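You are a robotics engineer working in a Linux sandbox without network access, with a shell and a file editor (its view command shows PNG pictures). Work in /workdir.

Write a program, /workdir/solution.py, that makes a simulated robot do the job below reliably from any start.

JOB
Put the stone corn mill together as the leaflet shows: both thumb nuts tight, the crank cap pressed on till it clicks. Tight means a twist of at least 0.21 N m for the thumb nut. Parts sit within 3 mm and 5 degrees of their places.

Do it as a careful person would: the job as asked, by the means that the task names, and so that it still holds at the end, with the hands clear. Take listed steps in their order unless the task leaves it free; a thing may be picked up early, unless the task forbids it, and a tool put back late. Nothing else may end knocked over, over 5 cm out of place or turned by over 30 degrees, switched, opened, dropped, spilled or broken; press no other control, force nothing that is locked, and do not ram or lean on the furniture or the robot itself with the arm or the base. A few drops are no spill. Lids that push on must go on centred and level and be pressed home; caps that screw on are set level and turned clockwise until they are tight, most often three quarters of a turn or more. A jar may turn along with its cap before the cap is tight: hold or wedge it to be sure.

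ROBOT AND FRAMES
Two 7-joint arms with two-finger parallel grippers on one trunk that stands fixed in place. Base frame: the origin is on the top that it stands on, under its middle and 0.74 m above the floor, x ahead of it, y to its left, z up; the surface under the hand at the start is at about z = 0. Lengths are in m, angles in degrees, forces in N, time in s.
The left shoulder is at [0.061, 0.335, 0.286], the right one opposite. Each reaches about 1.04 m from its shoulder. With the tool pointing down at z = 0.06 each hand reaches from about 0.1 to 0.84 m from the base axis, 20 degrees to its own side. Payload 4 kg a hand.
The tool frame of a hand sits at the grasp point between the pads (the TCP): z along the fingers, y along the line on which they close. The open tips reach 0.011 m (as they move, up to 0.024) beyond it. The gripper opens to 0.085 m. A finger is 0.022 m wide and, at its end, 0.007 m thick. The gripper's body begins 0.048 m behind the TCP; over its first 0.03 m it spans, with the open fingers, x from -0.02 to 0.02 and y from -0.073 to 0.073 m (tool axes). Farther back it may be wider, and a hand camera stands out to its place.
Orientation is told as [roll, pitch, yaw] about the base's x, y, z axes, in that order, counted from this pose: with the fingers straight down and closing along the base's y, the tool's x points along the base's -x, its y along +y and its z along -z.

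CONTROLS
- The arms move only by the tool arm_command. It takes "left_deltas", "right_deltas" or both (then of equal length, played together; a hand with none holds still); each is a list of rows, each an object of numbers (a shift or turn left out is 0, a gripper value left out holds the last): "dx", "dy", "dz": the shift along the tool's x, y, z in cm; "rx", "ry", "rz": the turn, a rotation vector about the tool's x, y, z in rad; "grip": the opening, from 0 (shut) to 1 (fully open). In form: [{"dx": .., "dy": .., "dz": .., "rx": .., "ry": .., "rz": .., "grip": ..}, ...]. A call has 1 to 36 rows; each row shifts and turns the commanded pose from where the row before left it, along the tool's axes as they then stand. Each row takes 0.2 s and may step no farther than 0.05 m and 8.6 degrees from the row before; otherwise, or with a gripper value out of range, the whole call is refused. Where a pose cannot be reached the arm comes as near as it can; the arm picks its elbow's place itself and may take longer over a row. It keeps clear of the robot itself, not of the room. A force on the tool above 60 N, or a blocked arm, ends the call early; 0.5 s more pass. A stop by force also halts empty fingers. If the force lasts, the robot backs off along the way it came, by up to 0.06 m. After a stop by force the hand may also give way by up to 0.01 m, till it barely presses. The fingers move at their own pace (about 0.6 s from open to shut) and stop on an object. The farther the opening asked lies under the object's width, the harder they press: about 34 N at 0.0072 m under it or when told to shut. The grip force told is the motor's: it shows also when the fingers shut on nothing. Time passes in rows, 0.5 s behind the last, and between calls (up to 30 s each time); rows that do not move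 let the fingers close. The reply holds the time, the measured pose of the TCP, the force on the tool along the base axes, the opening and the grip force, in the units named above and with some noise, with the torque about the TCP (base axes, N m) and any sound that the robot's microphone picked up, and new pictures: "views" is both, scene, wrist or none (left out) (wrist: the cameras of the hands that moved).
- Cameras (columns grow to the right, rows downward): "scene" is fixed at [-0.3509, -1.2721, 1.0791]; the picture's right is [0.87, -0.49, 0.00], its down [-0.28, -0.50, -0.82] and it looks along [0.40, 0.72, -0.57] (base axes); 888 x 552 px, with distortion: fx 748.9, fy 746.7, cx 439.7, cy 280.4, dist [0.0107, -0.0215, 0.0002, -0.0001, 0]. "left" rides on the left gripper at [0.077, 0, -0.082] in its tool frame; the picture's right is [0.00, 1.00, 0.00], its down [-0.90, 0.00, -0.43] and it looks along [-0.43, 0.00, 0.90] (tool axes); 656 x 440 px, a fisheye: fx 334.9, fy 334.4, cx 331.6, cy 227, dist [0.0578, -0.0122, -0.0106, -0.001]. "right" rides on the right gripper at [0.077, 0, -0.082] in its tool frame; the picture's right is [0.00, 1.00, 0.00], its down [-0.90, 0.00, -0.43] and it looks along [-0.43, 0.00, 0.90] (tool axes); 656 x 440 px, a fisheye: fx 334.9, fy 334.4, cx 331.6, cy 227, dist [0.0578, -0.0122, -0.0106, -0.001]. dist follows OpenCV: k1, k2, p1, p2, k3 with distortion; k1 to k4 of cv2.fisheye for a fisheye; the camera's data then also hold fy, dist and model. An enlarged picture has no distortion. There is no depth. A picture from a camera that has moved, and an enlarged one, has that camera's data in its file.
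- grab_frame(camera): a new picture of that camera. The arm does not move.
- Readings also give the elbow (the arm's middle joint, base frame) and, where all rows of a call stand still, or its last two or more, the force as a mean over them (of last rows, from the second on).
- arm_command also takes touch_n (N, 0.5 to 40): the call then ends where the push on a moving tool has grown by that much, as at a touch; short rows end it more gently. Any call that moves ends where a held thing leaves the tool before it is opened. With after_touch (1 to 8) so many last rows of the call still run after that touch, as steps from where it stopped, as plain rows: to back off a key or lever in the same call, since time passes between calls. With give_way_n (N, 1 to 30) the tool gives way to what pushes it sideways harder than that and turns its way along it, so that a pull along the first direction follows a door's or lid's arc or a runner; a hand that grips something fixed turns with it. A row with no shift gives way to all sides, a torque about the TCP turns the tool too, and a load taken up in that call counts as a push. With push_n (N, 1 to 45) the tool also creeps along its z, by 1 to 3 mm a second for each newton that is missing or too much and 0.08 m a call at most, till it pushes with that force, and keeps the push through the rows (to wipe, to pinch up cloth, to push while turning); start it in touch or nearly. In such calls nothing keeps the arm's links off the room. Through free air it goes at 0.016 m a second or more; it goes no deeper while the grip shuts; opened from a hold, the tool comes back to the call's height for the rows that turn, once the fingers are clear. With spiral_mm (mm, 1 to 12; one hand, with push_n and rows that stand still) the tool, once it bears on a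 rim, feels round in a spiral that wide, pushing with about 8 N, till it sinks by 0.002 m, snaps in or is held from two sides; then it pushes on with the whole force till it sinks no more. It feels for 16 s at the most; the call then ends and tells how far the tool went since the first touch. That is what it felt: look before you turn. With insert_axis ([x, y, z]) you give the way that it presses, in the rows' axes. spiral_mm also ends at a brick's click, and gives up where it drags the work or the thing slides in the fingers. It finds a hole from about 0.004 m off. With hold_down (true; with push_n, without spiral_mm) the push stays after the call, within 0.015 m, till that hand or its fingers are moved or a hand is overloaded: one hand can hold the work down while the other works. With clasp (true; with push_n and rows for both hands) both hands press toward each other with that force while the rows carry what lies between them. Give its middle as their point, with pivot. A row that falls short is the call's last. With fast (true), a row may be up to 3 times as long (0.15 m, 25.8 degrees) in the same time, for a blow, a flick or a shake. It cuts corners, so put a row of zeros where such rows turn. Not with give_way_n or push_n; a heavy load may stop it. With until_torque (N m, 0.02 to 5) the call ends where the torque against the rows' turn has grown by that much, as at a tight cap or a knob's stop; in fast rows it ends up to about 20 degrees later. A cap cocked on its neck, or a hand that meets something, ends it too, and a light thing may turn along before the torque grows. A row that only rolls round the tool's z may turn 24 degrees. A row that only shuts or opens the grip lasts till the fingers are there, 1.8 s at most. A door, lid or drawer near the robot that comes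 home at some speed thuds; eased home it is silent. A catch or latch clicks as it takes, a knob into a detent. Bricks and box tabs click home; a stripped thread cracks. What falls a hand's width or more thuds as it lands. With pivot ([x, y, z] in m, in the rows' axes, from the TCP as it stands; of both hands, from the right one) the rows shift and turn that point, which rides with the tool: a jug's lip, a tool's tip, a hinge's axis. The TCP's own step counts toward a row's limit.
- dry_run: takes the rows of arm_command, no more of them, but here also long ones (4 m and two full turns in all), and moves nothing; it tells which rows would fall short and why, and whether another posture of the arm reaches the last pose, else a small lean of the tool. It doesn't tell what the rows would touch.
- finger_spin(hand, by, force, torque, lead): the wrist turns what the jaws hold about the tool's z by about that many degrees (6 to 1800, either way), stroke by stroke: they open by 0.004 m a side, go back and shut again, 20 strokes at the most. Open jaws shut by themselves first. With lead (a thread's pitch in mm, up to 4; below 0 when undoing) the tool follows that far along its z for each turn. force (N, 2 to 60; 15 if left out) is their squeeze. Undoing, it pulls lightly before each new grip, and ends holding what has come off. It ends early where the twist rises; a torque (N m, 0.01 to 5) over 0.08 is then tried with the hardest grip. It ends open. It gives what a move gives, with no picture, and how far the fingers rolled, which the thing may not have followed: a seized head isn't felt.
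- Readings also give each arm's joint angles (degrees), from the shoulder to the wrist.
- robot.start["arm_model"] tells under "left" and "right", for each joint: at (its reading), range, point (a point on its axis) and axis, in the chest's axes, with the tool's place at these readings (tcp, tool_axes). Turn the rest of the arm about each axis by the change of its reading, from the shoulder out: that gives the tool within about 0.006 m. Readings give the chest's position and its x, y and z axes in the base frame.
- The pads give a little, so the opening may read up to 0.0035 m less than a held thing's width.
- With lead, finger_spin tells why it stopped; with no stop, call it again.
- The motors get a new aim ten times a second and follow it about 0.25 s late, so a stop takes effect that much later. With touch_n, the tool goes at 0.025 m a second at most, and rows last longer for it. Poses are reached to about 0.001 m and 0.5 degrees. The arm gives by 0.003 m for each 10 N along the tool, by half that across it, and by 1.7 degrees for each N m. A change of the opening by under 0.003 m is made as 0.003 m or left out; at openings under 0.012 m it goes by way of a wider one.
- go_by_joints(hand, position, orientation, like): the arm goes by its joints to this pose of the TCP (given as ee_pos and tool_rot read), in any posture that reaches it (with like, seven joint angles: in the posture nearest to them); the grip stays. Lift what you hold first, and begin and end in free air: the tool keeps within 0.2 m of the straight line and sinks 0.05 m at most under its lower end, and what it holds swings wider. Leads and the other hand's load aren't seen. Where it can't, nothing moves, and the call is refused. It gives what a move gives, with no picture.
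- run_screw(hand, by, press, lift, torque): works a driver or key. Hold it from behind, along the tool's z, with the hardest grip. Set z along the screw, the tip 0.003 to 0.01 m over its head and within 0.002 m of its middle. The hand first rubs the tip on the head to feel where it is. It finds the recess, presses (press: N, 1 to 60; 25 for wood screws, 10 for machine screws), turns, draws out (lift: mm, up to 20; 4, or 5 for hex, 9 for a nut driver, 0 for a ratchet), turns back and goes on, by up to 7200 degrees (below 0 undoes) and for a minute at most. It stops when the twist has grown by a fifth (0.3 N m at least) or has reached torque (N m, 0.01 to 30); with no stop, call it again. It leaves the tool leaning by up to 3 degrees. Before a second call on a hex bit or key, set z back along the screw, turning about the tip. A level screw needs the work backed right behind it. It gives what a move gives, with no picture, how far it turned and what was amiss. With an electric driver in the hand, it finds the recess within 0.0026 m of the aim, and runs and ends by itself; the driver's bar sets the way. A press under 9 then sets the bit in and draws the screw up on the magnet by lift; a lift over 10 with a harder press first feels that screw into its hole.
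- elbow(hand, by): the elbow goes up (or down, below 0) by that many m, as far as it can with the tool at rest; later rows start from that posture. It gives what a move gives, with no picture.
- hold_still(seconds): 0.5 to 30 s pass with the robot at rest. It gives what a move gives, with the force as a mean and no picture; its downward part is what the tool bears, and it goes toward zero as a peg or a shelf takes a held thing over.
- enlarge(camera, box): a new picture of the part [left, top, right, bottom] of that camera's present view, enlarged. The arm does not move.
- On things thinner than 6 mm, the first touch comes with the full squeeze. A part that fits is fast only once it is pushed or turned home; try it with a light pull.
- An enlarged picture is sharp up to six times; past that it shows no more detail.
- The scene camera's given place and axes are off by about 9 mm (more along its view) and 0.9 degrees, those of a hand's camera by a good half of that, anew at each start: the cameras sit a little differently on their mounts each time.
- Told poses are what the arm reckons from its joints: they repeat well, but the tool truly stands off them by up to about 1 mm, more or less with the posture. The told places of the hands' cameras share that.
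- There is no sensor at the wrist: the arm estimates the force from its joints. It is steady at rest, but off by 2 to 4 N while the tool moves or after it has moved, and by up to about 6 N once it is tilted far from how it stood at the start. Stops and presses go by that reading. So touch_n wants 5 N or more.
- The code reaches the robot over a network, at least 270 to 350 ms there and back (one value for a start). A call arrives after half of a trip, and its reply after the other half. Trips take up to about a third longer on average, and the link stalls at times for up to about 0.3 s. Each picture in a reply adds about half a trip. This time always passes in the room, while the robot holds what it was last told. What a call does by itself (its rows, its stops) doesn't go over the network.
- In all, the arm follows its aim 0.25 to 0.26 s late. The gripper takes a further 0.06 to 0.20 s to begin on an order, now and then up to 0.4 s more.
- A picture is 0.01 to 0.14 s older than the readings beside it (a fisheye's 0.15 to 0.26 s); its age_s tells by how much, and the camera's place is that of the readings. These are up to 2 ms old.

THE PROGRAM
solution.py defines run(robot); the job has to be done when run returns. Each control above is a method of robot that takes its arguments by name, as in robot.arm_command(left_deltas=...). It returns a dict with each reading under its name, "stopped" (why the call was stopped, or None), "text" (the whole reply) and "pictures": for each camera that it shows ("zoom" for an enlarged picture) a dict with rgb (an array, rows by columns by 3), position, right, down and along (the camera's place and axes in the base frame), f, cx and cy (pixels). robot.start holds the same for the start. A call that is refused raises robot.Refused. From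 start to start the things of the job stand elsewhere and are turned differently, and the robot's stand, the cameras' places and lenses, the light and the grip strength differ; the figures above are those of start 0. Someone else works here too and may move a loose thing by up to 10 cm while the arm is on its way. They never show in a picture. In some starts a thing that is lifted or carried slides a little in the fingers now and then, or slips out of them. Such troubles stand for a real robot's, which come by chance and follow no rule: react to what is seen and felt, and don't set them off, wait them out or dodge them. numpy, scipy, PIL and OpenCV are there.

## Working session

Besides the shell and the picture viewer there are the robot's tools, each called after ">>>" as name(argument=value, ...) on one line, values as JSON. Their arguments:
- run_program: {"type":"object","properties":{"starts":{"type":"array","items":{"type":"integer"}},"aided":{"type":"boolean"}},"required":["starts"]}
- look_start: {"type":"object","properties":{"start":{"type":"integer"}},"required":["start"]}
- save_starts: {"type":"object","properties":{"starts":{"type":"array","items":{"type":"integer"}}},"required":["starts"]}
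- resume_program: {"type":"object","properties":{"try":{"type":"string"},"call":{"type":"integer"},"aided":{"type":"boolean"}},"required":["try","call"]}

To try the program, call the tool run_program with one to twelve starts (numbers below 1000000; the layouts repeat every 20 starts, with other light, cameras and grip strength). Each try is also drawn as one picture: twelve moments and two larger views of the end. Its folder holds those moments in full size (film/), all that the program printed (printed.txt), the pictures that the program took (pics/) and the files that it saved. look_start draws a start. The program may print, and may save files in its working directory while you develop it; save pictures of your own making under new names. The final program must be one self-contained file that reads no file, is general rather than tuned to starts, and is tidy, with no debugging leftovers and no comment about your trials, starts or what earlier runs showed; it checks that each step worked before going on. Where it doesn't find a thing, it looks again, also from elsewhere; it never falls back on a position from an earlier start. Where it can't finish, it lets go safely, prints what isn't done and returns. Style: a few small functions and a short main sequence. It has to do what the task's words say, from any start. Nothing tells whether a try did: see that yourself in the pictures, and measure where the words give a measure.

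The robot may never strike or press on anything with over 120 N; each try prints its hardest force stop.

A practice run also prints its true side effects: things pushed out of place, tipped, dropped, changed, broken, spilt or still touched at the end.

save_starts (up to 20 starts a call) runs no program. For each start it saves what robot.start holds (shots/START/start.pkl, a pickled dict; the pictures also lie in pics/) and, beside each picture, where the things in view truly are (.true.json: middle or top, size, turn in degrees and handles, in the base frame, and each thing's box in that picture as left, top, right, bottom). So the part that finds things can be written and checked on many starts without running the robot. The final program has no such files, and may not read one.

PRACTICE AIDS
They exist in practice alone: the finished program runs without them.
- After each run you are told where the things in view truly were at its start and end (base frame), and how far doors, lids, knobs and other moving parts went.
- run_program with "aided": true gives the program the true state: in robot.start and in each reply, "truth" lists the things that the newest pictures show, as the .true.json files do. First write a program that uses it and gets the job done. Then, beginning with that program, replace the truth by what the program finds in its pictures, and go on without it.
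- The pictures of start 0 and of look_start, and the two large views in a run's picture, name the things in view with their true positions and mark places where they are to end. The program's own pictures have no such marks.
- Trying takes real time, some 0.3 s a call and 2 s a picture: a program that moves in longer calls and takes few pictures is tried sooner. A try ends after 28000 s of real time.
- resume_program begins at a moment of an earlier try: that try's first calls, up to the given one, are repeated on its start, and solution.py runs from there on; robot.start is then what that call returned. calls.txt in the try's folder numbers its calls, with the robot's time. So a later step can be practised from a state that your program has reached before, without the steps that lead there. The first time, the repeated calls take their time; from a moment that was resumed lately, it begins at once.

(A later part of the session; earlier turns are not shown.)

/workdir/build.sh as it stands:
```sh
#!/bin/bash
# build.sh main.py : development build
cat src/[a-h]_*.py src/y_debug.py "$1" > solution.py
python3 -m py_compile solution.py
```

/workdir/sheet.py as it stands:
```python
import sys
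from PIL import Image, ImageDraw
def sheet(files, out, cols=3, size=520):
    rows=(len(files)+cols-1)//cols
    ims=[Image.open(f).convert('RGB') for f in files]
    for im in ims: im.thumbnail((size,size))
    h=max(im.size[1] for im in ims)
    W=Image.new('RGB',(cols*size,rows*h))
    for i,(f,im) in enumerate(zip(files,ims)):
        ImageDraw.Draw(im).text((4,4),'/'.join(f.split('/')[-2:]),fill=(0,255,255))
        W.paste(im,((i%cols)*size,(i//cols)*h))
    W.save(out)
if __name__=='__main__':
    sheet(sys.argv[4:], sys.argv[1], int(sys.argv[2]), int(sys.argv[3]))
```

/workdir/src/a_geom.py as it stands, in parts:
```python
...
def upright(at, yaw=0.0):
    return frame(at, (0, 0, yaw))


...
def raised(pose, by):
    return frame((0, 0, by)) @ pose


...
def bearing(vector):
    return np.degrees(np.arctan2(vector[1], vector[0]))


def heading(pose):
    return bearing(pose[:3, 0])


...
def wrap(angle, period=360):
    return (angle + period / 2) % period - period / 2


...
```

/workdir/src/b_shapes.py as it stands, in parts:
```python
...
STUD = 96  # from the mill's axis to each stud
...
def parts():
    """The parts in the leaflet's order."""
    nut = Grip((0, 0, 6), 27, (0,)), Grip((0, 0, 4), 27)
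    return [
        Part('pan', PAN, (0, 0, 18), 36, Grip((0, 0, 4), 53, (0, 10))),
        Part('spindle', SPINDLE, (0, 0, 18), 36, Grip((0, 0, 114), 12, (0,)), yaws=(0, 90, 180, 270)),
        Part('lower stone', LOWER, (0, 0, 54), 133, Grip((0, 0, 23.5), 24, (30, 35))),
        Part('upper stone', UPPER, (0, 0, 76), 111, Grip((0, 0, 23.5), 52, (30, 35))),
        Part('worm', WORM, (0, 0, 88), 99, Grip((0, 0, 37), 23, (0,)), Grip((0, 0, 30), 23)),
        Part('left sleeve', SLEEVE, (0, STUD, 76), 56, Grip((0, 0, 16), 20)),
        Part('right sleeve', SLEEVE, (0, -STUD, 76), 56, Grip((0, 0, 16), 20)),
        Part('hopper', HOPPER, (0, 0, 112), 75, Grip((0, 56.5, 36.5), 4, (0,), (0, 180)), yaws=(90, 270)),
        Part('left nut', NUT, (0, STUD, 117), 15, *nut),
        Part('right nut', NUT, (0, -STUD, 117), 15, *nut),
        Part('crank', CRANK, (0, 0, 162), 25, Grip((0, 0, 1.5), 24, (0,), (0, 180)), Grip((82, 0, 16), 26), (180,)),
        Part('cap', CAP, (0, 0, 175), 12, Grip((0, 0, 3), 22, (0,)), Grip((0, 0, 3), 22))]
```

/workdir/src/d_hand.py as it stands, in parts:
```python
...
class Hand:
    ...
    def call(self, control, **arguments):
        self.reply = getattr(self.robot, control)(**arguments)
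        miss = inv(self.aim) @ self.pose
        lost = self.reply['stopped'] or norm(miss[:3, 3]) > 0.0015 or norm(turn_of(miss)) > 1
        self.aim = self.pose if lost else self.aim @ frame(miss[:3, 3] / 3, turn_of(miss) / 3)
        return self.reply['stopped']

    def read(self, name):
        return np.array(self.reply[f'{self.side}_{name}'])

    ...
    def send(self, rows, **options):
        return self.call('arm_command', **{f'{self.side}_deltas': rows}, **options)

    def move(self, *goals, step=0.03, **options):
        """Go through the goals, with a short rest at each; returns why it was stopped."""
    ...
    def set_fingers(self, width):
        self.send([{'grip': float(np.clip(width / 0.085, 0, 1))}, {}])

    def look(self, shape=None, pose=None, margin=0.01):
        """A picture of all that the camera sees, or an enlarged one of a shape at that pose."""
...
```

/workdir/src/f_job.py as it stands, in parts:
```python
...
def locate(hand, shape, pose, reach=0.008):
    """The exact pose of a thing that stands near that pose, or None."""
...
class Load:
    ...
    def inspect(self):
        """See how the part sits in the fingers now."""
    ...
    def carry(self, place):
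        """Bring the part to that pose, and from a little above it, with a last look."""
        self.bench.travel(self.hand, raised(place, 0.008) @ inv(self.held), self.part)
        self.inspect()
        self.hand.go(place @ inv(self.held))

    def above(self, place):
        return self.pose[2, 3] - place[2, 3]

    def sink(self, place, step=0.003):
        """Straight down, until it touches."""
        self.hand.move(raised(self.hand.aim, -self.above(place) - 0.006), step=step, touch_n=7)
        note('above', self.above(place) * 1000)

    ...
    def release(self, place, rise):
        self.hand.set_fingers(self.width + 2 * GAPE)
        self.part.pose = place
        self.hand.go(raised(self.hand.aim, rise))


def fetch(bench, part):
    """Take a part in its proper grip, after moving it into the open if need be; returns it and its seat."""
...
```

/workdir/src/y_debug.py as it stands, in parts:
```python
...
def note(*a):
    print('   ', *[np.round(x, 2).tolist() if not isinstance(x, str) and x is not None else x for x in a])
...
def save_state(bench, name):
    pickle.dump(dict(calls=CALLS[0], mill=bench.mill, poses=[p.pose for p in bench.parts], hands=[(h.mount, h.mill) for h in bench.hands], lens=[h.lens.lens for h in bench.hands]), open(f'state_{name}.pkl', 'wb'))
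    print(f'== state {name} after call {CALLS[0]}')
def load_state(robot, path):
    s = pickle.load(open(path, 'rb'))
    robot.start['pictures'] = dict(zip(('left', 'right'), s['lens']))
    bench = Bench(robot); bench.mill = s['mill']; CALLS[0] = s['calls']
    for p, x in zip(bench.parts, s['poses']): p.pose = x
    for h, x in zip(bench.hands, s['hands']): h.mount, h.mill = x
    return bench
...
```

>>> run_program(starts=[0], aided=true)

```text
start 0: the program ran to its end; ended at 372 s after 171 calls; force stops 0; side effects: none; picture: runs/008_start0/film.png
truly, at the start (base frame, m): masa pan middle [0.52, 0.31, 0.027], turned -158.0 degrees; mill spindle middle [0.482, 0.125, 0.097], turned -90.0 degrees; lower millstone middle [0.277, 0.275, 0.029], turned -90.0 degrees; upper millstone middle [0.277, 0.14, 0.03], turned -90.0 degrees; feed worm middle [0.503, -0.019, 0.041], turned 131.0 degrees; spacer sleeve middle [0.376, -0.242, 0.03], turned -102.0 degrees; spacer sleeve middle [0.223, -0.338, 0.03], turned 103.0 degrees; mill hopper middle [0.462, -0.302, 0.035], turned -90.0 degrees; mill crank middle [0.332, -0.297, 0.034], turned -90.0 degrees; thumb nut middle [0.281, -0.338, 0.021], turned 169.0 degrees; thumb nut middle [0.311, -0.396, 0.021], turned 57.0 degrees; crank cap middle [0.25, -0.087, 0.02], turned -166.0 degrees; mill foot middle [0.372, -0.04, 0.078], turned -90.0 degrees; mill leaflet middle [0.663, -0.078, 0.133], turned -88.0 degrees; white parts board middle [0.372, -0.04, 0.024], turned -90.0 degrees; red salsa jar middle [0.252, -0.535, 0.036], turned -100.0 degrees
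truly, at the end (base frame, m): masa pan middle [0.372, -0.039, 0.045], turned 135.0 degrees; mill spindle middle [0.372, -0.04, 0.115], turned -88.0 degrees; lower millstone middle [0.371, -0.04, 0.083], turned -54.0 degrees; upper millstone middle [0.372, -0.041, 0.104], turned -60.0 degrees; feed worm middle [0.372, -0.04, 0.129], turned 135.0 degrees; spacer sleeve middle [0.372, 0.057, 0.104], turned -65.0 degrees; spacer sleeve middle [0.372, -0.136, 0.104], turned 45.0 degrees; mill hopper middle [0.372, -0.04, 0.145], turned -90.0 degrees; mill crank middle [0.332, -0.297, 0.034], turned -90.0 degrees; thumb nut middle [0.281, -0.338, 0.021], turned 169.0 degrees; thumb nut middle [0.311, -0.396, 0.021], turned 57.0 degrees; crank cap middle [0.25, -0.087, 0.02], turned -166.0 degrees; mill foot middle [0.372, -0.04, 0.078], turned -90.0 degrees; white parts board middle [0.372, -0.04, 0.024], turned -90.0 degrees; mill leaflet middle [0.663, -0.078, 0.133], turned -88.0 degrees
.8, -0.6] F[-2, 0, -1] w19.4 q[-1, 23, -11, 108, -26, 63, -56]  
    (o149)    in hand 0.74 [0.11, -0.0, -0.12] [0.04, -0.03, -0.19]
#150 t325 r  p[376.1, -143.1, 191.8] d[-0.4, 0.3, -0.2] F[-1, 0, 0] w19.4 q[-1, 24, -11, 109, -26, 62, -55]  
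#151 t331 r {'touch_n': 7} p[375.7, -142.3, 128.7] d[-0.7, 1.0, 3.5] F[0, 1, 1] w19.4 q[-2, 31, -13, 113, -28, 51, -51] stopped in row 24 (right hand): the force on the tool changed by as much as was asked; the commanded pose now  
    above -2.31
#152 t332 r {'grip': 32.0} p[375.7, -142.3, 128.6] d[0.0, 0.0, -0.1] F[0, 0, 0] w31.9 q[-2, 31, -13, 113, -27, 51, -51]  
#153 t334 r  p[375.4, -143.1, 214.2] d[-0.3, -0.8, -0.5] F[-2, 1, 0] w31.9 q[-2, 22, -12, 107, -26, 65, -57]  
    (o154)    locate 0.39 [-0.89, -1.69] 0.0
== state 7 after call 154
===== hopper
#155 t337 l  p[419.6, 299.7, 339.9] d[-0.4, -0.2, -0.1] F[-2, -1, 2] w65.0 q[15, 7, 12, 93, -1, 80, -3]  
#156 t338 r {'grip': 16.0} p[375.4, -143.0, 215.2] d[-0.2, -0.4, 0.7] F[-1, 2, 0] w16.0 q[-2, 22, -12, 107, -26, 65, -57]  
#157 t346 r  p[518.2, -301.4, 110.7] d[-0.3, 0.6, -1.6] F[0, 2, 1] w16.0 q[-19, 39, -35, 99, 27, 51, 62]  
    (o158)    locate 0.7 [-0.12, 0.13] 0.43
#159 t348 r  p[518.8, -301.5, 84.9] d[0.2, -0.0, 0.1] F[0, 2, 0] w16.0 q[-18, 41, -33, 101, 29, 47, 62]  
#160 t349 r {'touch_n': 10} p[518.7, -301.4, 73.6] d[0.1, 0.1, 0.8] F[0, 2, 0] w16.0 q[-17, 42, -32, 101, 30, 46, 61]  
#161 t351 r {'grip': 0.0} p[518.6, -301.4, 74.0] d[-0.1, 0.0, 0.9] F[0, 2, 0] w4.2 q[-17, 42, -32, 101, 30, 46, 61]  
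    held [-0.19, -56.47, 62.0]
    (o162)    in hand 0.69 [-0.3, 0.23, 0.57] [0.19, -0.1, 0.15]
#163 t353 r  p[519.1, -301.6, 93.6] d[0.5, -0.2, 0.2] F[-1, 1, -2] w4.2 q[-19, 40, -35, 100, 30, 48, 61]  
    (o164)    in hand 0.65 [-0.15, 0.0, 0.7] [-0.63, 0.2, 0.1]
#165 t359 r  p[427.9, -39.3, 275.3] d[-0.4, 0.0, 0.0] F[0, 1, -2] w4.2 q[12, 30, -43, 81, 20, 78, 35]  
    (o166)    in hand 0.71 [-0.21, 0.05, 0.03] [-0.54, 0.37, 0.21]
#167 t361 r  p[428.2, -39.4, 267.7] d[-0.2, -0.4, 0.4] F[0, 2, -3] w4.2 q[12, 30, -43, 81, 20, 77, 35]  
#168 t368 r {'touch_n': 7} p[429.8, -39.7, 182.5] d[1.5, -0.6, 1.6] F[1, 3, 3] w4.2 q[13, 35, -40, 90, 24, 64, 32]  
    above -4.6
#169 t370 r {'grip': 16.0} p[429.2, -39.5, 182.8] d[-0.6, 0.2, 0.3] F[0, 2, 0] w16.0 q[13, 35, -40, 90, 24, 64, 32]  
#170 t372 r  p[429.3, -39.4, 286.2] d[-0.3, 0.2, -1.4] F[0, 1, 0] w16.0 q[12, 30, -42, 79, 19, 80, 36]  
    (o171)    locate 0.55 [0.42, 0.51] 0.32
== state 8 after call 171
```

```bash
cd /workdir && cat > lg.sh <<'E'
#!/bin/bash
# lg.sh run [from-pattern] : compact log
sed -e 's/stopped in row \([0-9]*\) ([a-z]* hand): the force on the tool changed.*/TOUCH/' -e 's/ q\[[^]]*\]//' -e 's/, /,/g' runs/$1*/printed.txt | awk -v p="${2:-.}" '$0~p{f=1} f' | cut -c1-${W:-170}
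E
chmod +x lg.sh; ./lg.sh 008 '===== pan' | grep -v '^#[0-9]* t[0-9]* [lr]  p' | head -110
```

```text
===== pan
#34 t86 l {'grip': 65.0} p[419.3,299.9,340.5] d[-0.5,-0.0,0.3] F[1,-1,2] w65.4  
    (o036)    locate 0.62 [-0.15,-0.21] 0.03
#38 t94 l {'touch_n': 10} p[520.3,310.6,36.6] d[0.2,0.3,0.2] F[-1,-1,1] w65.4  
#39 t96 l {'grip': 0.0} p[520.3,310.6,36.6] d[0.2,0.2,0.2] F[0,0,1] w52.8  
    held [-0.44,0.23,24.6]
    (o040)    in hand 0.6 [0.5,-0.41,-0.04] [0.06,0.54,0.1]
    (o042)    in hand 0.6 [0.03,-0.05,0.06] [-0.03,0.1,-0.0]
    (o044)    in hand 0.66 [0.15,0.0,0.26] [-0.13,0.4,0.01]
#46 t111 l {'touch_n': 7} p[371.9,-39.6,54.5] d[0.0,0.7,5.6] F[0,0,2] w52.8 TOUCH
    above -0.38
#47 t113 l {'grip': 65.0} p[372.0,-39.6,54.5] d[0.1,0.0,0.0] F[0,0,2] w65.4  
    (o049)    locate 0.68 [0.53,-0.18] -0.09
== state 1 after call 49
===== spindle
#51 t120 l {'grip': 24.0} p[372.0,-39.9,120.7] d[0.0,-0.2,0.1] F[1,1,2] w23.6  
    (o053)    locate 0.75 [-0.08,0.0] -2.41
#55 t128 l {'touch_n': 10} p[482.2,124.7,150.2] d[0.2,-0.4,-0.2] F[1,0,2] w23.6  
#56 t129 l {'grip': 0.0} p[482.3,124.8,150.3] d[0.2,-0.2,-0.0] F[1,0,3] w11.8  
    held [-0.4,-0.56,138.3]
    (o057)    in hand 0.77 [0.09,-0.11,-0.34] [0.01,-0.17,-0.32]
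    (o059)    in hand 0.81 [0.0,0.01,0.08] [-0.04,0.16,-0.18]
    (o061)    in hand 0.82 [0.06,-0.0,-0.06] [-0.02,-0.02,-0.13]
#63 t142 l {'touch_n': 7} p[372.9,-40.9,168.3] d[0.6,-0.3,6.5] F[-1,-1,2] w11.8 TOUCH
    above 0.32
#64 t144 l {'grip': 24.0} p[372.9,-40.9,168.3] d[0.0,0.0,0.0] F[-1,-1,2] w23.9  
    (o066)    locate 0.77 [-0.18,-0.21] -1.6
== state 2 after call 66
===== lower stone
#68 t150 l {'grip': 36.0} p[372.2,-40.3,234.1] d[-0.5,0.4,-0.2] F[0,-1,1] w36.1  
    (o070)    locate 0.56 [-0.1,0.3] -0.0
#72 t159 l {'touch_n': 10} p[284.8,279.1,61.2] d[0.1,-0.3,-0.2] F[-2,0,2] w36.1  
#73 t160 l {'grip': 0.0} p[284.8,279.2,61.4] d[0.0,-0.1,0.0] F[-2,0,3] w25.1  
    held [21.34,-0.42,45.36]
    (o074)    in hand 0.59 [0.01,0.04,-0.52] [0.0,-0.43,0.04]
    (o076)    in hand 0.52 [0.5,-0.02,0.22] [0.17,-0.19,-1.09]
    (o078)    in hand 0.59 [0.16,0.07,-0.24] [0.05,-0.55,-0.16]
#80 t178 l {'touch_n': 7} p[374.8,-32.9,149.7] d[-0.8,0.6,2.0] F[1,-1,-5] w23.9  
#81 t182 l {'touch_n': 7} p[374.1,-33.8,116.5] d[-1.5,-0.3,7.0] F[-1,0,-2] w23.9 TOUCH
    above 0.97
#82 t183 l {'grip': 36.0} p[374.2,-33.9,116.6] d[0.1,-0.1,0.1] F[0,0,1] w35.7  
    (o084)    locate 0.47 [-0.6,-1.54] 0.0
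== state 3 after call 84
===== upper stone
#86 t190 l {'grip': 64.0} p[374.7,-33.8,279.4] d[0.3,0.0,-0.3] F[0,0,-1] w63.5  
    (o088)    locate 0.71 [0.03,0.22] -0.01
#90 t198 l {'touch_n': 10} p[283.1,142.8,58.2] d[0.1,-0.5,-0.4] F[0,-1,0] w63.5  
#91 t200 l {'grip': 0.0} p[283.3,143.0,58.4] d[0.3,-0.1,-0.1] F[0,0,1] w52.1  
    held [20.98,-0.41,41.94]
    (o092)    in hand 0.78 [-0.1,0.16,-0.34] [0.03,0.04,0.08]
    (o094)    in hand 0.74 [0.03,0.02,-0.03] [0.01,-0.1,-0.05]
    (o096)    in hand 0.8 [-0.06,0.0,0.06] [-0.01,-0.01,0.06]
#98 t217 l {'touch_n': 7} p[374.4,-35.3,141.3] d[-1.1,-1.1,-1.3] F[-2,1,-5] w52.1  
#99 t219 l {'touch_n': 7} p[375.2,-35.4,132.5] d[-0.3,-1.2,4.8] F[1,1,-2] w52.1 TOUCH
    above -1.54
#100 t221 l {'grip': 64.0} p[375.2,-35.5,132.5] d[0.0,-0.1,0.0] F[0,1,1] w65.0  
    (o102)    locate 0.62 [0.28,-0.39] 0.04
== state 4 after call 102
===== worm
#104 t230 r {'grip': 35.0} p[420.2,-499.7,339.2] d[0.1,0.3,-0.5] F[1,3,1] w35.3  
    (o106)    locate 0.46 [0.21,0.44] 0.0
#108 t241 r {'touch_n': 10} p[502.5,-19.2,73.0] d[-0.0,-0.1,-0.0] F[1,2,0] w35.3  
#109 t242 r {'grip': 0.0} p[502.6,-19.2,73.1] d[0.1,-0.0,0.1] F[1,2,0] w22.8  
    held [-0.01,0.0,61.1]
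    (o110)    in hand 0.6 [2.17,0.28,-2.15] [0.43,-0.75,0.03]
    (o112)    in hand 0.67 [0.48,0.03,-0.57] [0.12,-0.33,0.05]
    (o114)    in hand 0.66 [0.1,0.06,-0.12] [-0.09,0.05,0.08]
#116 t260 r {'touch_n': 7} p[371.4,-40.6,161.0] d[1.9,1.0,5.7] F[0,2,1] w22.8 TOUCH
    above 2.79
#117 t261 r {'grip': 35.0} p[371.4,-40.6,161.0] d[0.0,0.0,0.0] F[1,2,1] w35.3  
    (o119)    locate 0.41 [-0.58,-0.1] -0.0
== state 5 after call 119
===== left sleeve
#121 t269 r {'grip': 32.0} p[371.2,-40.8,290.3] d[-0.1,-0.2,0.1] F[0,1,0] w31.9  
    (o123)    locate 0.64 [0.03,-0.32] 0.0
#125 t277 r {'touch_n': 10} p[376.2,-242.4,52.3] d[0.5,-0.4,0.1] F[0,2,0] w31.9  
#126 t279 r {'grip': 0.0} p[376.1,-242.5,52.3] d[0.2,-0.4,0.1] F[0,2,0] w19.4  
    held [-0.25,-0.49,40.3]
    (o127)    in hand 0.39 [-0.28,0.56,0.53] [0.17,-0.22,-0.12]
    (o129)    in hand 0.43 [-0.09,0.06,0.14] [-0.14,0.04,-0.02]
    (o131)    in hand 0.45 [-0.01,-0.01,0.03] [-0.11,0.05,0.01]
#133 t295 r {'touch_n': 7} p[371.7,56.7,126.4] d[-0.3,0.0,2.9] F[0,0,7] w18.6  
    above -2.6
#134 t297 r {'grip': 32.0} p[371.5,56.7,126.4] d[-0.2,0.0,0.0] F[1,1,1] w31.5  
    (o137)    locate 0.42 [-0.32,1.01] 0.0
== state 6 after call 137
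===== right sleeve
#139 t305 r {'grip': 32.0} p[372.2,56.0,211.8] d[0.3,-0.5,-0.4] F[1,2,0] w31.5  
    (o141)    locate 0.7 [0.09,-0.14] 0.0
#143 t314 r {'touch_n': 10} p[230.0,-337.9,54.3] d[-0.4,0.2,-0.1] F[0,2,0] w31.5  
#144 t316 r {'grip': 0.0} p[230.1,-338.0,54.4] d[-0.2,0.1,0.0] F[0,1,0] w19.4  
    held [15.09,0.31,40.23]
    (o145)    in hand 0.68 [-0.52,-0.02,0.59] [0.12,0.05,-0.66]
    (o147)    in hand 0.65 [-0.9,0.04,0.97] [0.04,-0.18,-0.15]
    (o149)    in hand 0.74 [0.11,-0.0,-0.12] [0.04,-0.03,-0.19]
#151 t331 r {'touch_n': 7} p[375.7,-142.3,128.7] d[-0.7,1.0,3.5] F[0,1,1] w19.4 TOUCH
    above -2.31
#152 t332 r {'grip': 32.0} p[375.7,-142.3,128.6] d[0.0,0.0,-0.1] F[0,0,0] w31.9  
    (o154)    locate 0.39 [-0.89,-1.69] 0.0
== state 7 after call 154
===== hopper
#156 t338 r {'grip': 16.0} p[375.4,-143.0,215.2] d[-0.2,-0.4,0.7] F[-1,2,0] w16.0  
    (o158)    locate 0.7 [-0.12,0.13] 0.43
#160 t349 r {'touch_n': 10} p[518.7,-301.4,73.6] d[0.1,0.1,0.8] F[0,2,0] w16.0  
#161 t351 r {'grip': 0.0} p[518.6,-301.4,74.0] d[-0.1,0.0,0.9] F[0,2,0] w4.2  
    held [-0.19,-56.47,62.0]
    (o162)    in hand 0.69 [-0.3,0.23,0.57] [0.19,-0.1,0.15]
    (o164)    in hand 0.65 [-0.15,0.0,0.7] [-0.63,0.2,0.1]
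    (o166)    in hand 0.71 [-0.21,0.05,0.03] [-0.54,0.37,0.21]
#168 t368 r {'touch_n': 7} p[429.8,-39.7,182.5] d[1.5,-0.6,1.6] F[1,3,3] w4.2  
```

```bash
cd /workdir && python3 sheet.py v/a.png 5 380 $(ls runs/008_start0/o*.jpg | tail -30 | awk 'NR%5!=2 && NR%5!=3 || NR<6')
```

```text
(no output)
```

View /workdir/v/a.png

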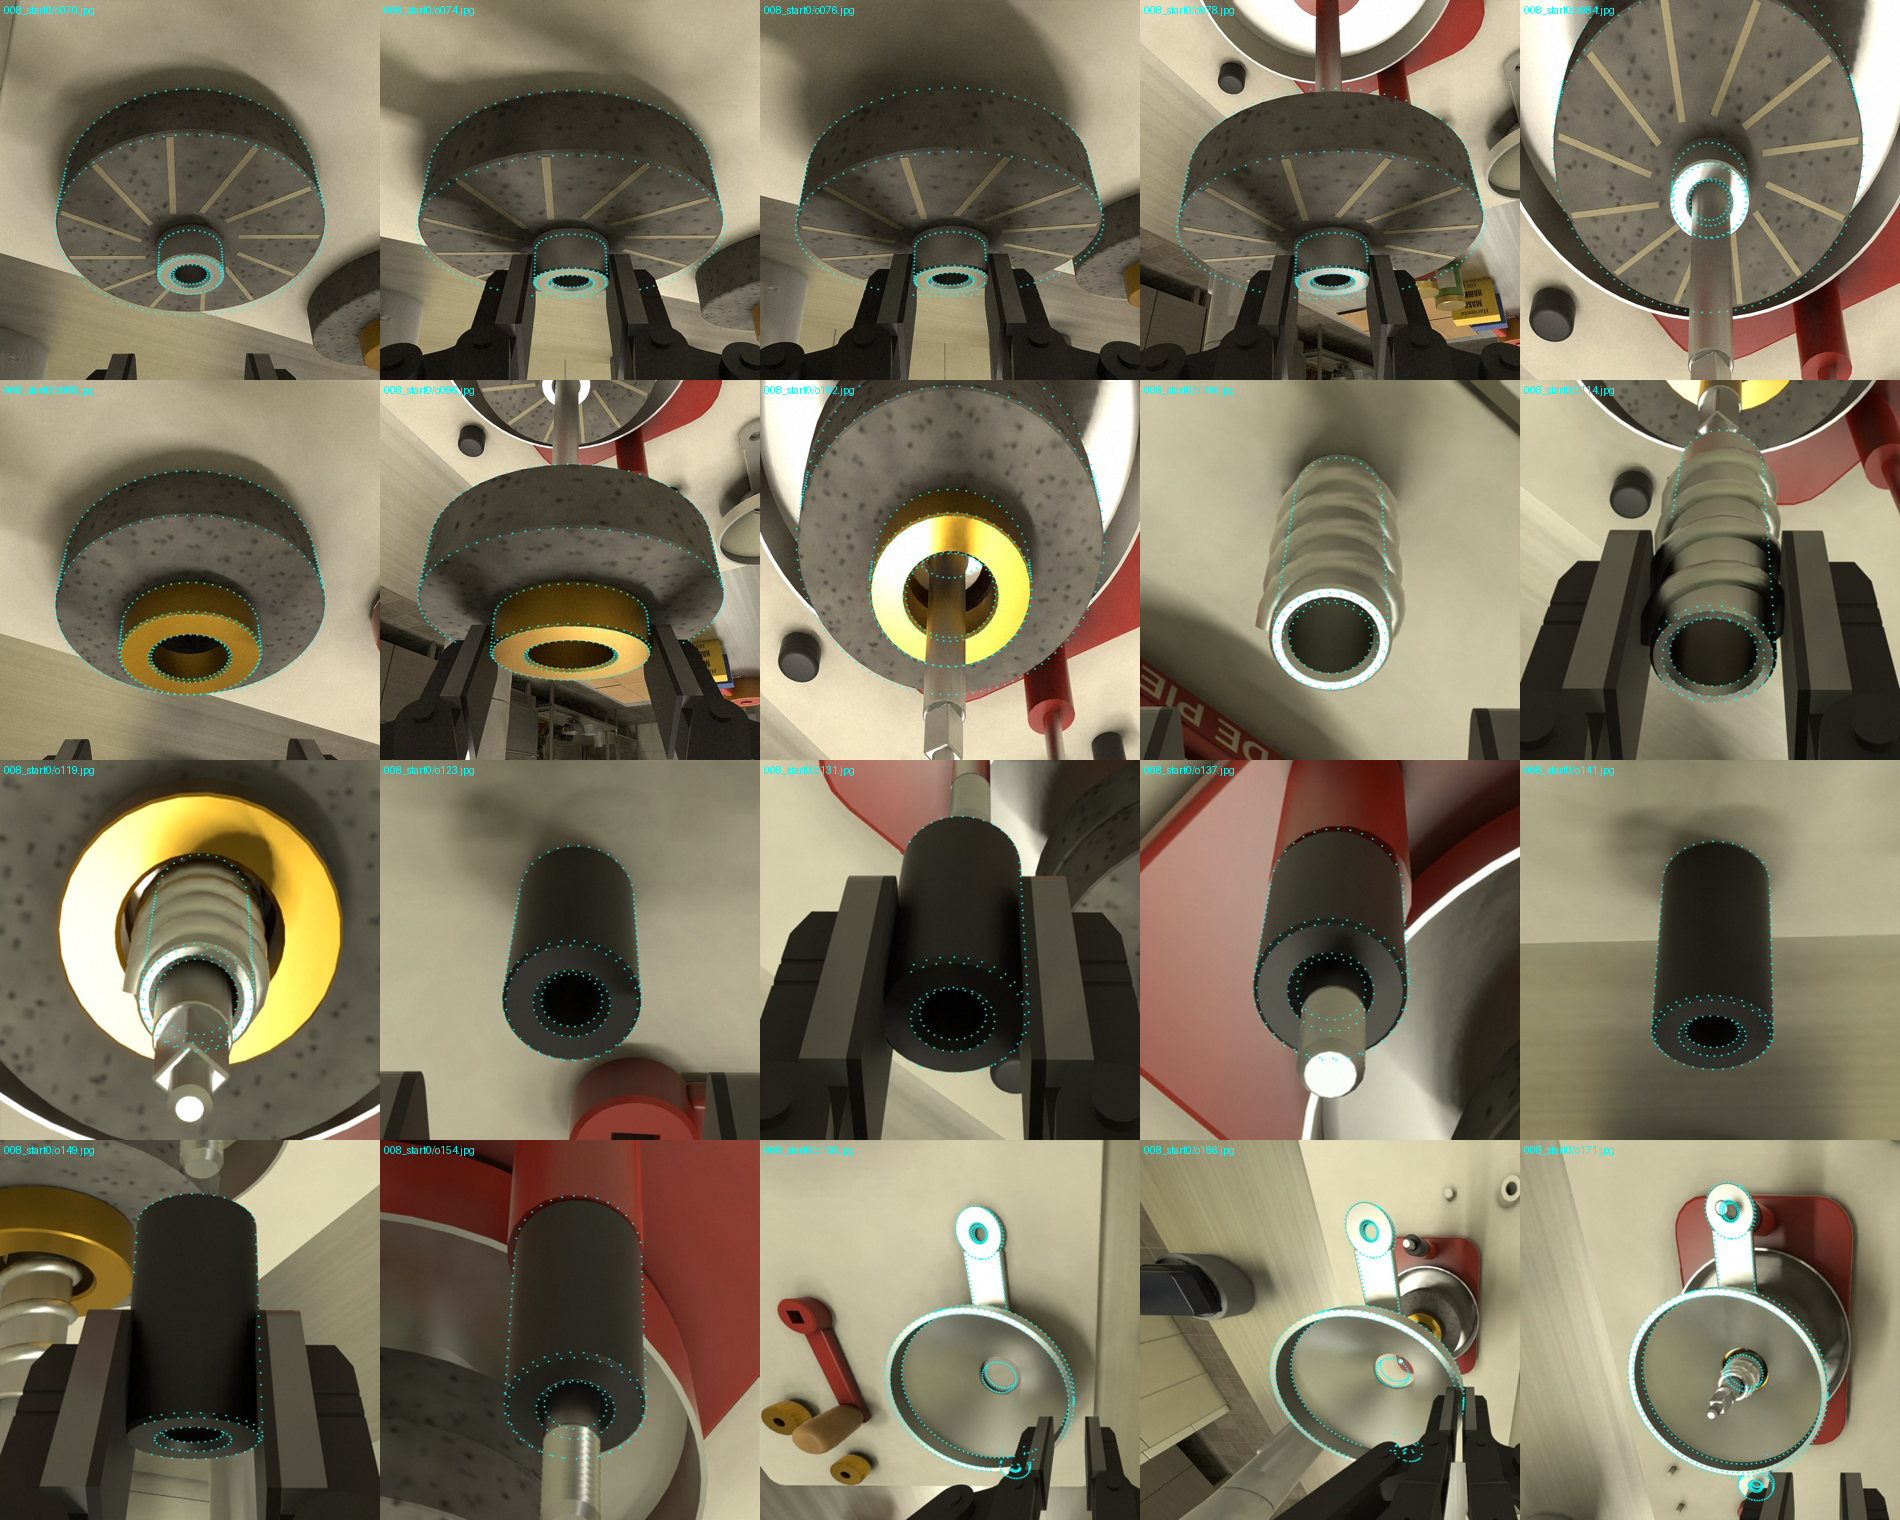

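```bash
cd /workdir && python3 - <<'E'
s=open('src/b_shapes.py').read()
s=s.replace("(0, STUD, 76), 56","(0, STUD, 74), 58").replace("(0, -STUD, 76), 56","(0, -STUD, 74), 58").replace("(0, 0, 112), 75","(0, 0, 110), 77")
s=s.replace("STUD, 117), 15","STUD, 115), 17").replace("(0, 0, 76), 111","(0, 0, 74.5), 112.5")
open('src/b_shapes.py','w').write(s)
E
cat > m3.py <<'E'
def run(robot):
    bench = load_state(robot, '/workdir/runs/008_start0/state_8.pkl')
    for i in (8, 9):
        part = bench.parts[i]
        print('=====', part.name)
        load, seat = fetch(bench, part)
        hand = load.hand
        load.carry(raised(seat, part.entry / 1000 + 0.005))
        load.sink(seat, 0.002)
        load.inspect()
        for _ in range(1 if i == 8 else 0):
            hand.send([{'rz': np.radians(15)}] * 6, push_n=5)
            note('above', load.above(seat) * 1000, hand.read('moment'))
        for _ in range(4):
            hand.call('finger_spin', hand=hand.side, by=1800, lead=1.25, torque=0.3)
            note('above', load.above(seat) * 1000, hand.read('moment'))
            hand.look(part.shape, seat, 0.02)
            if load.above(seat) < 0.002: break
        load.release(seat, 0.06)
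        locate(hand, part.shape, seat, 0.004)
        save_state(bench, i + 1)
E
./build.sh m3.py
```

```text
(no output)
```

>>> resume_program(try="008_start0", call=171, aided=true)

```text
start 0: the program crashed; ended at 568 s after 42 calls; force stops 0; side effects: none; picture: runs/009_start0/film.png
truly, at the start (base frame, m): masa pan middle [0.52, 0.31, 0.027], turned -158.0 degrees; mill spindle middle [0.482, 0.125, 0.097], turned -90.0 degrees; lower millstone middle [0.277, 0.275, 0.029], turned -90.0 degrees; upper millstone middle [0.277, 0.14, 0.03], turned -90.0 degrees; feed worm middle [0.503, -0.019, 0.041], turned 131.0 degrees; spacer sleeve middle [0.376, -0.242, 0.03], turned -102.0 degrees; spacer sleeve middle [0.223, -0.338, 0.03], turned 103.0 degrees; mill hopper middle [0.462, -0.302, 0.035], turned -90.0 degrees; mill crank middle [0.332, -0.297, 0.034], turned -90.0 degrees; thumb nut middle [0.281, -0.338, 0.021], turned 169.0 degrees; thumb nut middle [0.311, -0.396, 0.021], turned 57.0 degrees; crank cap middle [0.25, -0.087, 0.02], turned -166.0 degrees; mill foot middle [0.372, -0.04, 0.078], turned -90.0 degrees; mill leaflet middle [0.663, -0.078, 0.133], turned -88.0 degrees; white parts board middle [0.372, -0.04, 0.024], turned -90.0 degrees; red salsa jar middle [0.252, -0.535, 0.036], turned -100.0 degrees
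truly, at the end (base frame, m): masa pan middle [0.372, -0.039, 0.045], turned 135.0 degrees; mill spindle middle [0.372, -0.04, 0.115], turned -88.0 degrees; lower millstone middle [0.371, -0.04, 0.083], turned -54.0 degrees; upper millstone middle [0.372, -0.041, 0.104], turned -60.0 degrees; feed worm middle [0.372, -0.04, 0.129], turned 135.0 degrees; spacer sleeve middle [0.372, 0.057, 0.104], turned -65.0 degrees; spacer sleeve middle [0.372, -0.136, 0.104], turned 45.0 degrees; mill hopper middle [0.372, -0.04, 0.145], turned -90.0 degrees; mill crank middle [0.332, -0.297, 0.034], turned -90.0 degrees; thumb nut middle [0.372, 0.056, 0.138], turned -6.0 degrees; thumb nut middle [0.311, -0.396, 0.021], turned 57.0 degrees; crank cap middle [0.25, -0.087, 0.02], turned -166.0 degrees; mill foot middle [0.372, -0.04, 0.078], turned -90.0 degrees; white parts board middle [0.372, -0.04, 0.024], turned -90.0 degrees; mill leaflet middle [0.663, -0.078, 0.133], turned -88.0 degrees
 5} p[372.4, 56.7, 164.6] d[0.1, -0.4, -0.5] F[0, -2, 4] w27.0 q[45, 34, -10, 86, 7, 61, -86]  
    above 6.62 [-0.07, 0.24, 0.15]
#204 t496 r finger_spin{'by': 1800, 'lead': 1.25, 'torque': 0.3} p[372.5, 57.0, 162.0] d[0.1, 0.3, -2.6] F[1, 1, -1] w40.7 q[79, 40, 48, 88, -30, 67, -175]  {'fingers rolled': 840.0, 'strokes': 6}
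    TEXT ['fingers rolled: 840.0', 'strokes: 6']
    above 4.01 [-0.12, 0.18, 0.24]
#206 t557 r finger_spin{'by': 1800, 'lead': 1.25, 'torque': 0.3} p[372.4, 56.8, 159.8] d[-0.1, -0.2, -2.2] F[0, 1, -1] w40.7 q[78, 40, 46, 88, -30, 66, -176]  {'fingers rolled': 720.0, 'strokes': 5}
    TEXT ['fingers rolled: 720.0', 'strokes: 5']
    above 1.81 [-0.18, -0.06, 0.27]
#208 t559 r {'grip': 39.0} p[372.3, 56.8, 159.7] d[-0.1, 0.0, -0.1] F[0, 1, 0] w40.7 q[78, 40, 46, 88, -30, 66, -176]  
#209 t560 r  p[372.2, 56.0, 219.9] d[-0.2, -0.8, 0.1] F[0, 1, -1] w38.0 q[82, 38, 54, 83, -30, 76, -175]  
    (o210)    locate 0.55 [-1.51, -0.63] -0.0
== state 9 after call 210
===== right nut
#211 t563 l  p[419.7, 299.7, 339.8] d[-0.3, -0.2, -0.2] F[-1, -1, 2] w65.0 q[15, 7, 12, 93, -1, 80, -3]  
#212 t564 r {'grip': 39.0} p[372.1, 56.1, 219.9] d[-0.2, -0.4, 0.1] F[0, 1, -1] w38.0 q[82, 38, 54, 83, -30, 76, -175]  
#213 t568 r  p[351.2, -100.9, 236.6] d[40.2, 295.1, 153.8] F[1, 3, 0] w38.0 q[83, 72, 126, 107, -59, 117, -175]  
Traceback (most recent call last):
  File "solution.py", line 755, in run
    load, seat = fetch(bench, part)
                 ~~~~~^^^^^^^^^^^^^
  File "solution.py", line 679, in fetch
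    return Load(bench, part, part.grip, *plan[:2]), plan[2]
           ~~~~^^^^^^^^^^^^^^^^^^^^^^^^^^^^^^^^^^^
  File "solution.py", line 606, in __init__
    bench.travel(hand, raised(part.pose @ hold, 0.03 + top - BOARD - grip.at[2] / 1000))
    ~~~~~~~~~~~~^^^^^^^^^^^^^^^^^^^^^^^^^^^^^^^^^^^^^^^^^^^^^^^^^^^^^^^^^^^^^^^^^^^^^^^^
  File "solution.py", line 516, in travel
    hand.go(raised(start, height - start[2, 3]), raised(goal, height - goal[2, 3]), goal)
    ~~~~~~~^^^^^^^^^^^^^^^^^^^^^^^^^^^^^^^^^^^^^^^^^^^^^^^^^^^^^^^^^^^^^^^^^^^^^^^^^^^^^^
  File "solution.py", line 443, in go
    raise Trouble(f'the {self.side} arm did not arrive ({stopped or "out of reach"})')
<run_path>.Trouble: the right arm did not arrive (out of reach)
```

```bash
cd /workdir && cut -c1-220 runs/009_start0/printed.txt | head -56; python3 sheet.py v/a.png 5 380 $(ls runs/009_start0/o*.jpg)
```

```text
===== left nut
#172 t376 l  p[419.7, 299.7, 339.8] d[-0.3, -0.2, -0.2] F[-1, -1, 2] w65.0 q[15, 7, 12, 93, -1, 80, -3]  
#173 t377 r {'grip': 39.0} p[429.6, -39.6, 285.3] d[0.3, -0.2, -0.4] F[1, 1, 0] w38.8 q[12, 30, -42, 79, 19, 80, 36]  
#174 t383 r  p[284.6, -337.5, 84.7] d[-1.0, 0.2, -0.4] F[0, 2, 0] w38.8 q[-12, 29, -15, 126, 10, 46, -7]  
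    (o175)    locate 0.37 [0.37, -0.13] 0.0
#176 t385 r  p[284.6, -337.4, 53.9] d[-0.6, 0.1, -0.2] F[1, 1, 0] w38.8 q[-10, 33, -13, 128, 12, 40, -9]  
#177 t387 r {'touch_n': 10} p[285.1, -337.7, 42.2] d[-0.1, -0.2, 0.1] F[0, 2, 1] w38.8 q[-10, 35, -12, 128, 13, 38, -10]  
#178 t388 r {'grip': 0.0} p[285.2, -337.7, 42.3] d[0.0, -0.1, 0.2] F[1, 2, 1] w28.1 q[-10, 35, -12, 128, 13, 38, -10]  
    held [6.05, -0.21, 30.03]
    (o179)    in hand 0.16 [0.11, 0.1, 0.31] [-0.08, -0.09, 0.38]
#180 t391 r  p[285.0, -337.6, 62.5] d[-0.2, 0.0, 0.3] F[0, 1, 0] w28.1 q[-10, 32, -14, 127, 12, 42, -8]  
    (o181)    in hand 0.48 [-0.45, 0.04, 0.28] [0.04, 0.98, -0.1]
#182 t395 r  p[417.5, -402.8, 57.1] d[-0.3, 0.0, 0.5] F[0, 1, 0] w28.1 q[-21, 42, -8, 101, 0, 57, -15]  
    (o183)    in hand 0.49 [-0.31, -0.03, 0.41] [0.08, -0.16, -0.29]
#184 t396 r  p[418.7, -402.6, 49.0] d[0.6, 0.4, 0.1] F[-1, 1, -1] w28.1 q[-21, 43, -7, 101, 0, 55, -15]  
#185 t399 r {'touch_n': 7} p[418.3, -402.5, 42.3] d[-0.0, 0.4, 5.4] F[0, 1, 0] w28.1 q[-21, 44, -7, 102, 0, 54, -15] stopped in row 8 (right hand): the force on the tool changed by as much as was asked; the commanded pos
    above -0.64
#186 t400 r {'grip': 39.0} p[418.3, -402.5, 42.3] d[0.0, 0.0, 0.0] F[0, 1, 0] w38.8 q[-21, 44, -7, 102, 0, 54, -15]  
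#187 t402 r  p[418.4, -402.9, 82.0] d[0.1, -0.4, -0.3] F[0, 2, 0] w38.8 q[-21, 40, -7, 100, -1, 60, -15]  
#188 t404 l  p[419.7, 299.7, 339.8] d[-0.3, -0.2, -0.2] F[-1, -1, 2] w65.0 q[15, 7, 12, 93, -1, 80, -3]  
#189 t405 r {'grip': 39.0} p[418.5, -402.9, 81.8] d[0.2, -0.3, -0.4] F[0, 2, 0] w38.8 q[-21, 40, -7, 100, -1, 60, -15]  
#190 t408 r  p[413.0, -399.5, 83.5] d[-0.2, 0.6, 0.7] F[0, 1, 0] w38.8 q[-17, 28, -8, 120, 8, 32, -11]  
    (o191)    locate 0.41 [-1.3, -0.28] 0.0
#192 t410 r  p[414.2, -400.6, 53.4] d[-0.1, 0.2, -0.4] F[1, 2, 0] w38.8 q[-17, 32, -7, 122, 8, 27, -11]  
#193 t412 r {'touch_n': 10} p[414.1, -400.5, 41.6] d[-0.2, 0.3, -0.2] F[0, 2, 0] w38.8 q[-16, 34, -7, 122, 9, 25, -12]  
#194 t413 r {'grip': 0.0} p[414.3, -400.6, 41.8] d[0.1, 0.1, 0.1] F[0, 2, 0] w27.4 q[-16, 34, -7, 122, 9, 25, -12]  
    held [0.13, 0.26, 29.8]
    (o195)    in hand 0.48 [-0.63, 0.09, 0.63] [0.14, 1.81, -0.01]
#196 t416 r  p[414.8, -401.2, 62.2] d[0.5, -0.5, 0.5] F[1, 2, -2] w27.4 q[-17, 31, -8, 121, 8, 28, -11]  
    (o197)    in hand 0.53 [-0.24, -0.03, 0.34] [0.04, 0.03, -0.0]
#198 t423 r  p[372.3, 57.4, 185.8] d[0.0, -0.1, -1.9] F[0, 2, -1] w27.4 q[31, 38, -35, 83, 22, 68, -9]  
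    (o199)    in hand 0.44 [-0.24, -0.38, 0.18] [-0.11, -0.17, 0.22]
#200 t425 r  p[372.4, 57.7, 180.4] d[-0.3, 0.2, 0.5] F[0, 2, 0] w27.4 q[31, 38, -35, 84, 23, 67, -9]  
#201 t428 r {'touch_n': 7} p[372.3, 57.1, 165.1] d[-0.3, -0.5, 13.5] F[0, 0, 1] w27.0 q[31, 39, -34, 86, 23, 65, -10] stopped in row 11 (right hand): the force on the tool changed by as much as was asked; the commanded p
    above 7.2
    (o202)    in hand 0.49 [-0.41, -0.04, 0.04] [-0.02, 1.07, 0.04]
#203 t432 r {'push_n': 5} p[372.4, 56.7, 164.6] d[0.1, -0.4, -0.5] F[0, -2, 4] w27.0 q[45, 34, -10, 86, 7, 61, -86]  
    above 6.62 [-0.07, 0.24, 0.15]
#204 t496 r finger_spin{'by': 1800, 'lead': 1.25, 'torque': 0.3} p[372.5, 57.0, 162.0] d[0.1, 0.3, -2.6] F[1, 1, -1] w40.7 q[79, 40, 48, 88, -30, 67, -175]  {'fingers rolled': 840.0, 'strokes': 6}
    TEXT ['fingers rolled: 840.0', 'strokes: 6']
    above 4.01 [-0.12, 0.18, 0.24]
#206 t557 r finger_spin{'by': 1800, 'lead': 1.25, 'torque': 0.3} p[372.4, 56.8, 159.8] d[-0.1, -0.2, -2.2] F[0, 1, -1] w40.7 q[78, 40, 46, 88, -30, 66, -176]  {'fingers rolled': 720.0, 'strokes': 5}
    TEXT ['fingers rolled: 720.0', 'strokes: 5']
    above 1.81 [-0.18, -0.06, 0.27]
#208 t559 r {'grip': 39.0} p[372.3, 56.8, 159.7] d[-0.1, 0.0, -0.1] F[0, 1, 0] w40.7 q[78, 40, 46, 88, -30, 66, -176]  
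#209 t560 r  p[372.2, 56.0, 219.9] d[-0.2, -0.8, 0.1] F[0, 1, -1] w38.0 q[82, 38, 54, 83, -30, 76, -175]  
    (o210)    locate 0.55 [-1.51, -0.63] -0.0
== state 9 after call 210
===== right nut
#211 t563 l  p[419.7, 299.7, 339.8] d[-0.3, -0.2, -0.2] F[-1, -1, 2] w65.0 q[15, 7, 12, 93, -1, 80, -3]  
#212 t564 r {'grip': 39.0} p[372.1, 56.1, 219.9] d[-0.2, -0.4, 0.1] F[0, 1, -1] w38.0 q[82, 38, 54, 83, -30, 76, -175]  
#213 t568 r  p[351.2, -100.9, 236.6] d[40.2, 295.1, 153.8] F[1, 3, 0] w38.0 q[83, 72, 126, 107, -59, 117, -175]  
Traceback (most recent call last):
```

View /workdir/v/a.png

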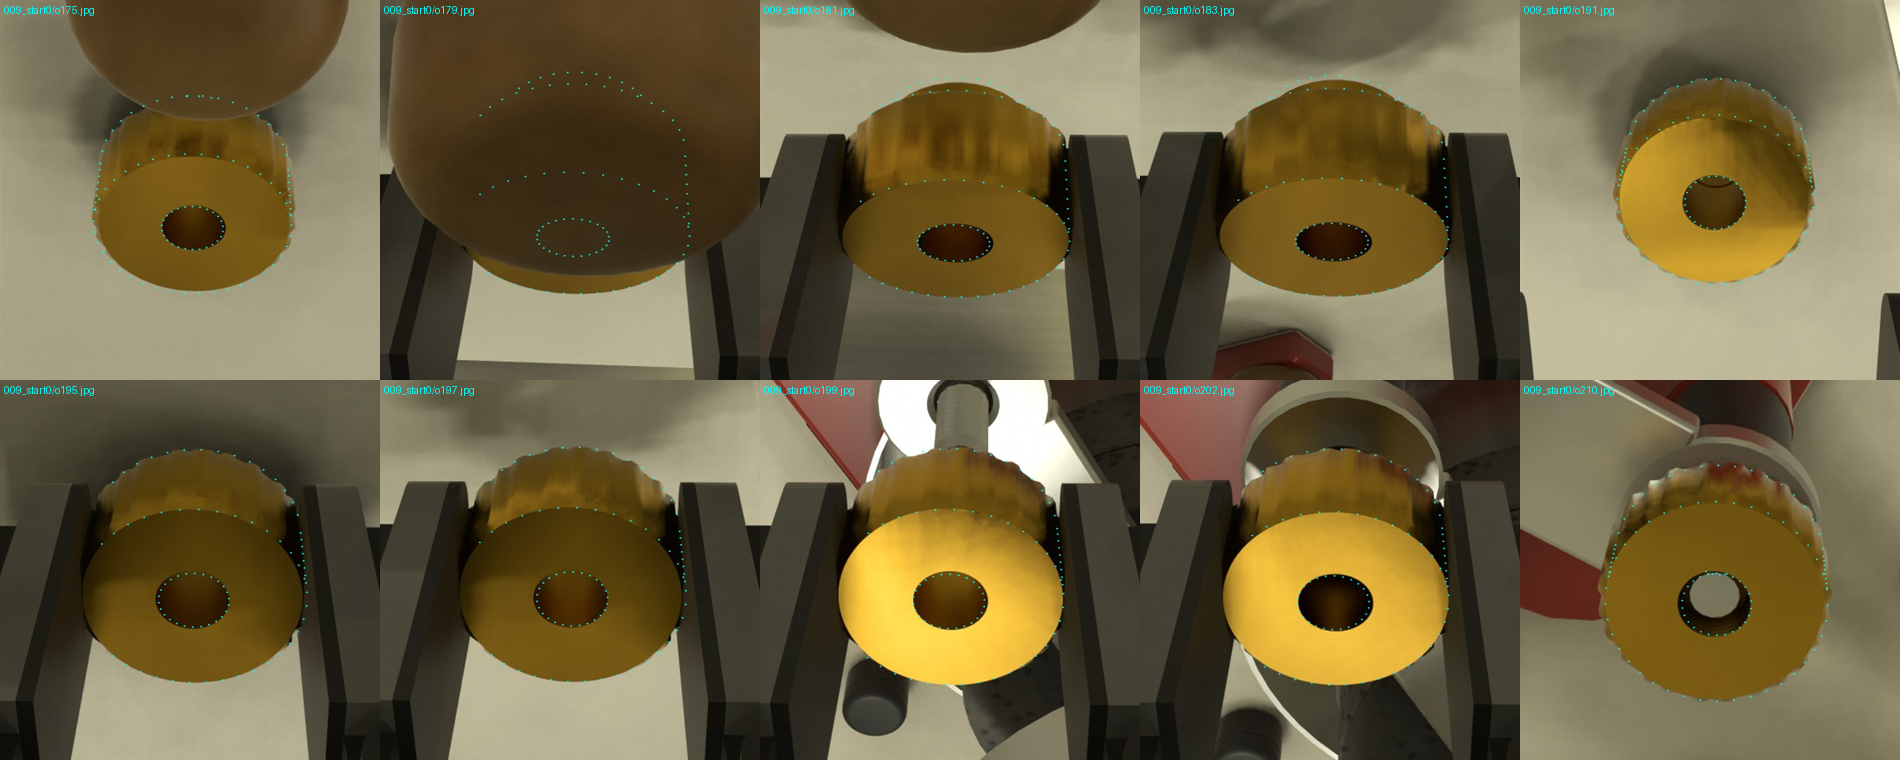

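```bash
cd /workdir && tail -5 runs/009_start0/calls.txt | cut -c1-200; cat > m3.py <<'E'
def run(robot):
    bench = load_state(robot, '/workdir/runs/008_start0/state_8.pkl')
    for i in (9, 8):
        part = bench.parts[i]
        print('=====', part.name)
        load, seat = fetch(bench, part)
        hand = load.hand
        load.carry(raised(seat, part.entry / 1000 + 0.005))
        load.sink(seat, 0.002)
        az = bearing(seat[:3, 3] - hand.shoulder)
        def turn(by, **k):
            n = int(abs(by) / k.pop('per', 22)) + 1
            hand.aim = hand.aim @ upright((0, 0, 0), by)
            return hand.send([{'rz': float(np.radians(by / n))}] * n, **k)
        total = 0
        for k in range(14):
            h0 = wrap(heading(hand.aim) - az)
            m0 = hand.read('moment')
            s = turn(h0 + 110, until_torque=0.35 if i == 9 else 0.5)
            total += h0 - wrap(heading(hand.pose) - az)
            note('turned', total, 'above', load.above(seat) * 1000, m0, hand.read('moment'))
            if s:
                hand.call('hold_still', seconds=0.5); note(hand.read('moment'))
                for _ in range(5):
                    h1 = heading(hand.pose)
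                    s = turn(3); note('more', wrap(h1 - heading(hand.pose)), hand.read('moment'))
                    if load.above(seat) > 0.002: break
                if load.above(seat) < 0.002: break
            hand.set_fingers(0.036)
            hand.move(raised(hand.aim, -0.00125 * (h0 + 110) / 360))
            turn(-110 + wrap(heading(hand.aim) - az))
            hand.set_fingers(0)
        hand.set_fingers(0.036); note(hand.read('moment'))
        load.release(seat, 0.06)
        locate(hand, part.shape, seat, 0.004)
        save_state(bench, 18 - i)
E
./build.sh m3.py
```

```text
209 560.4 s arm_command
210 560.7 s enlarge
211 563.3 s arm_command
212 564.5 s arm_command
213 567.7 s arm_command
```

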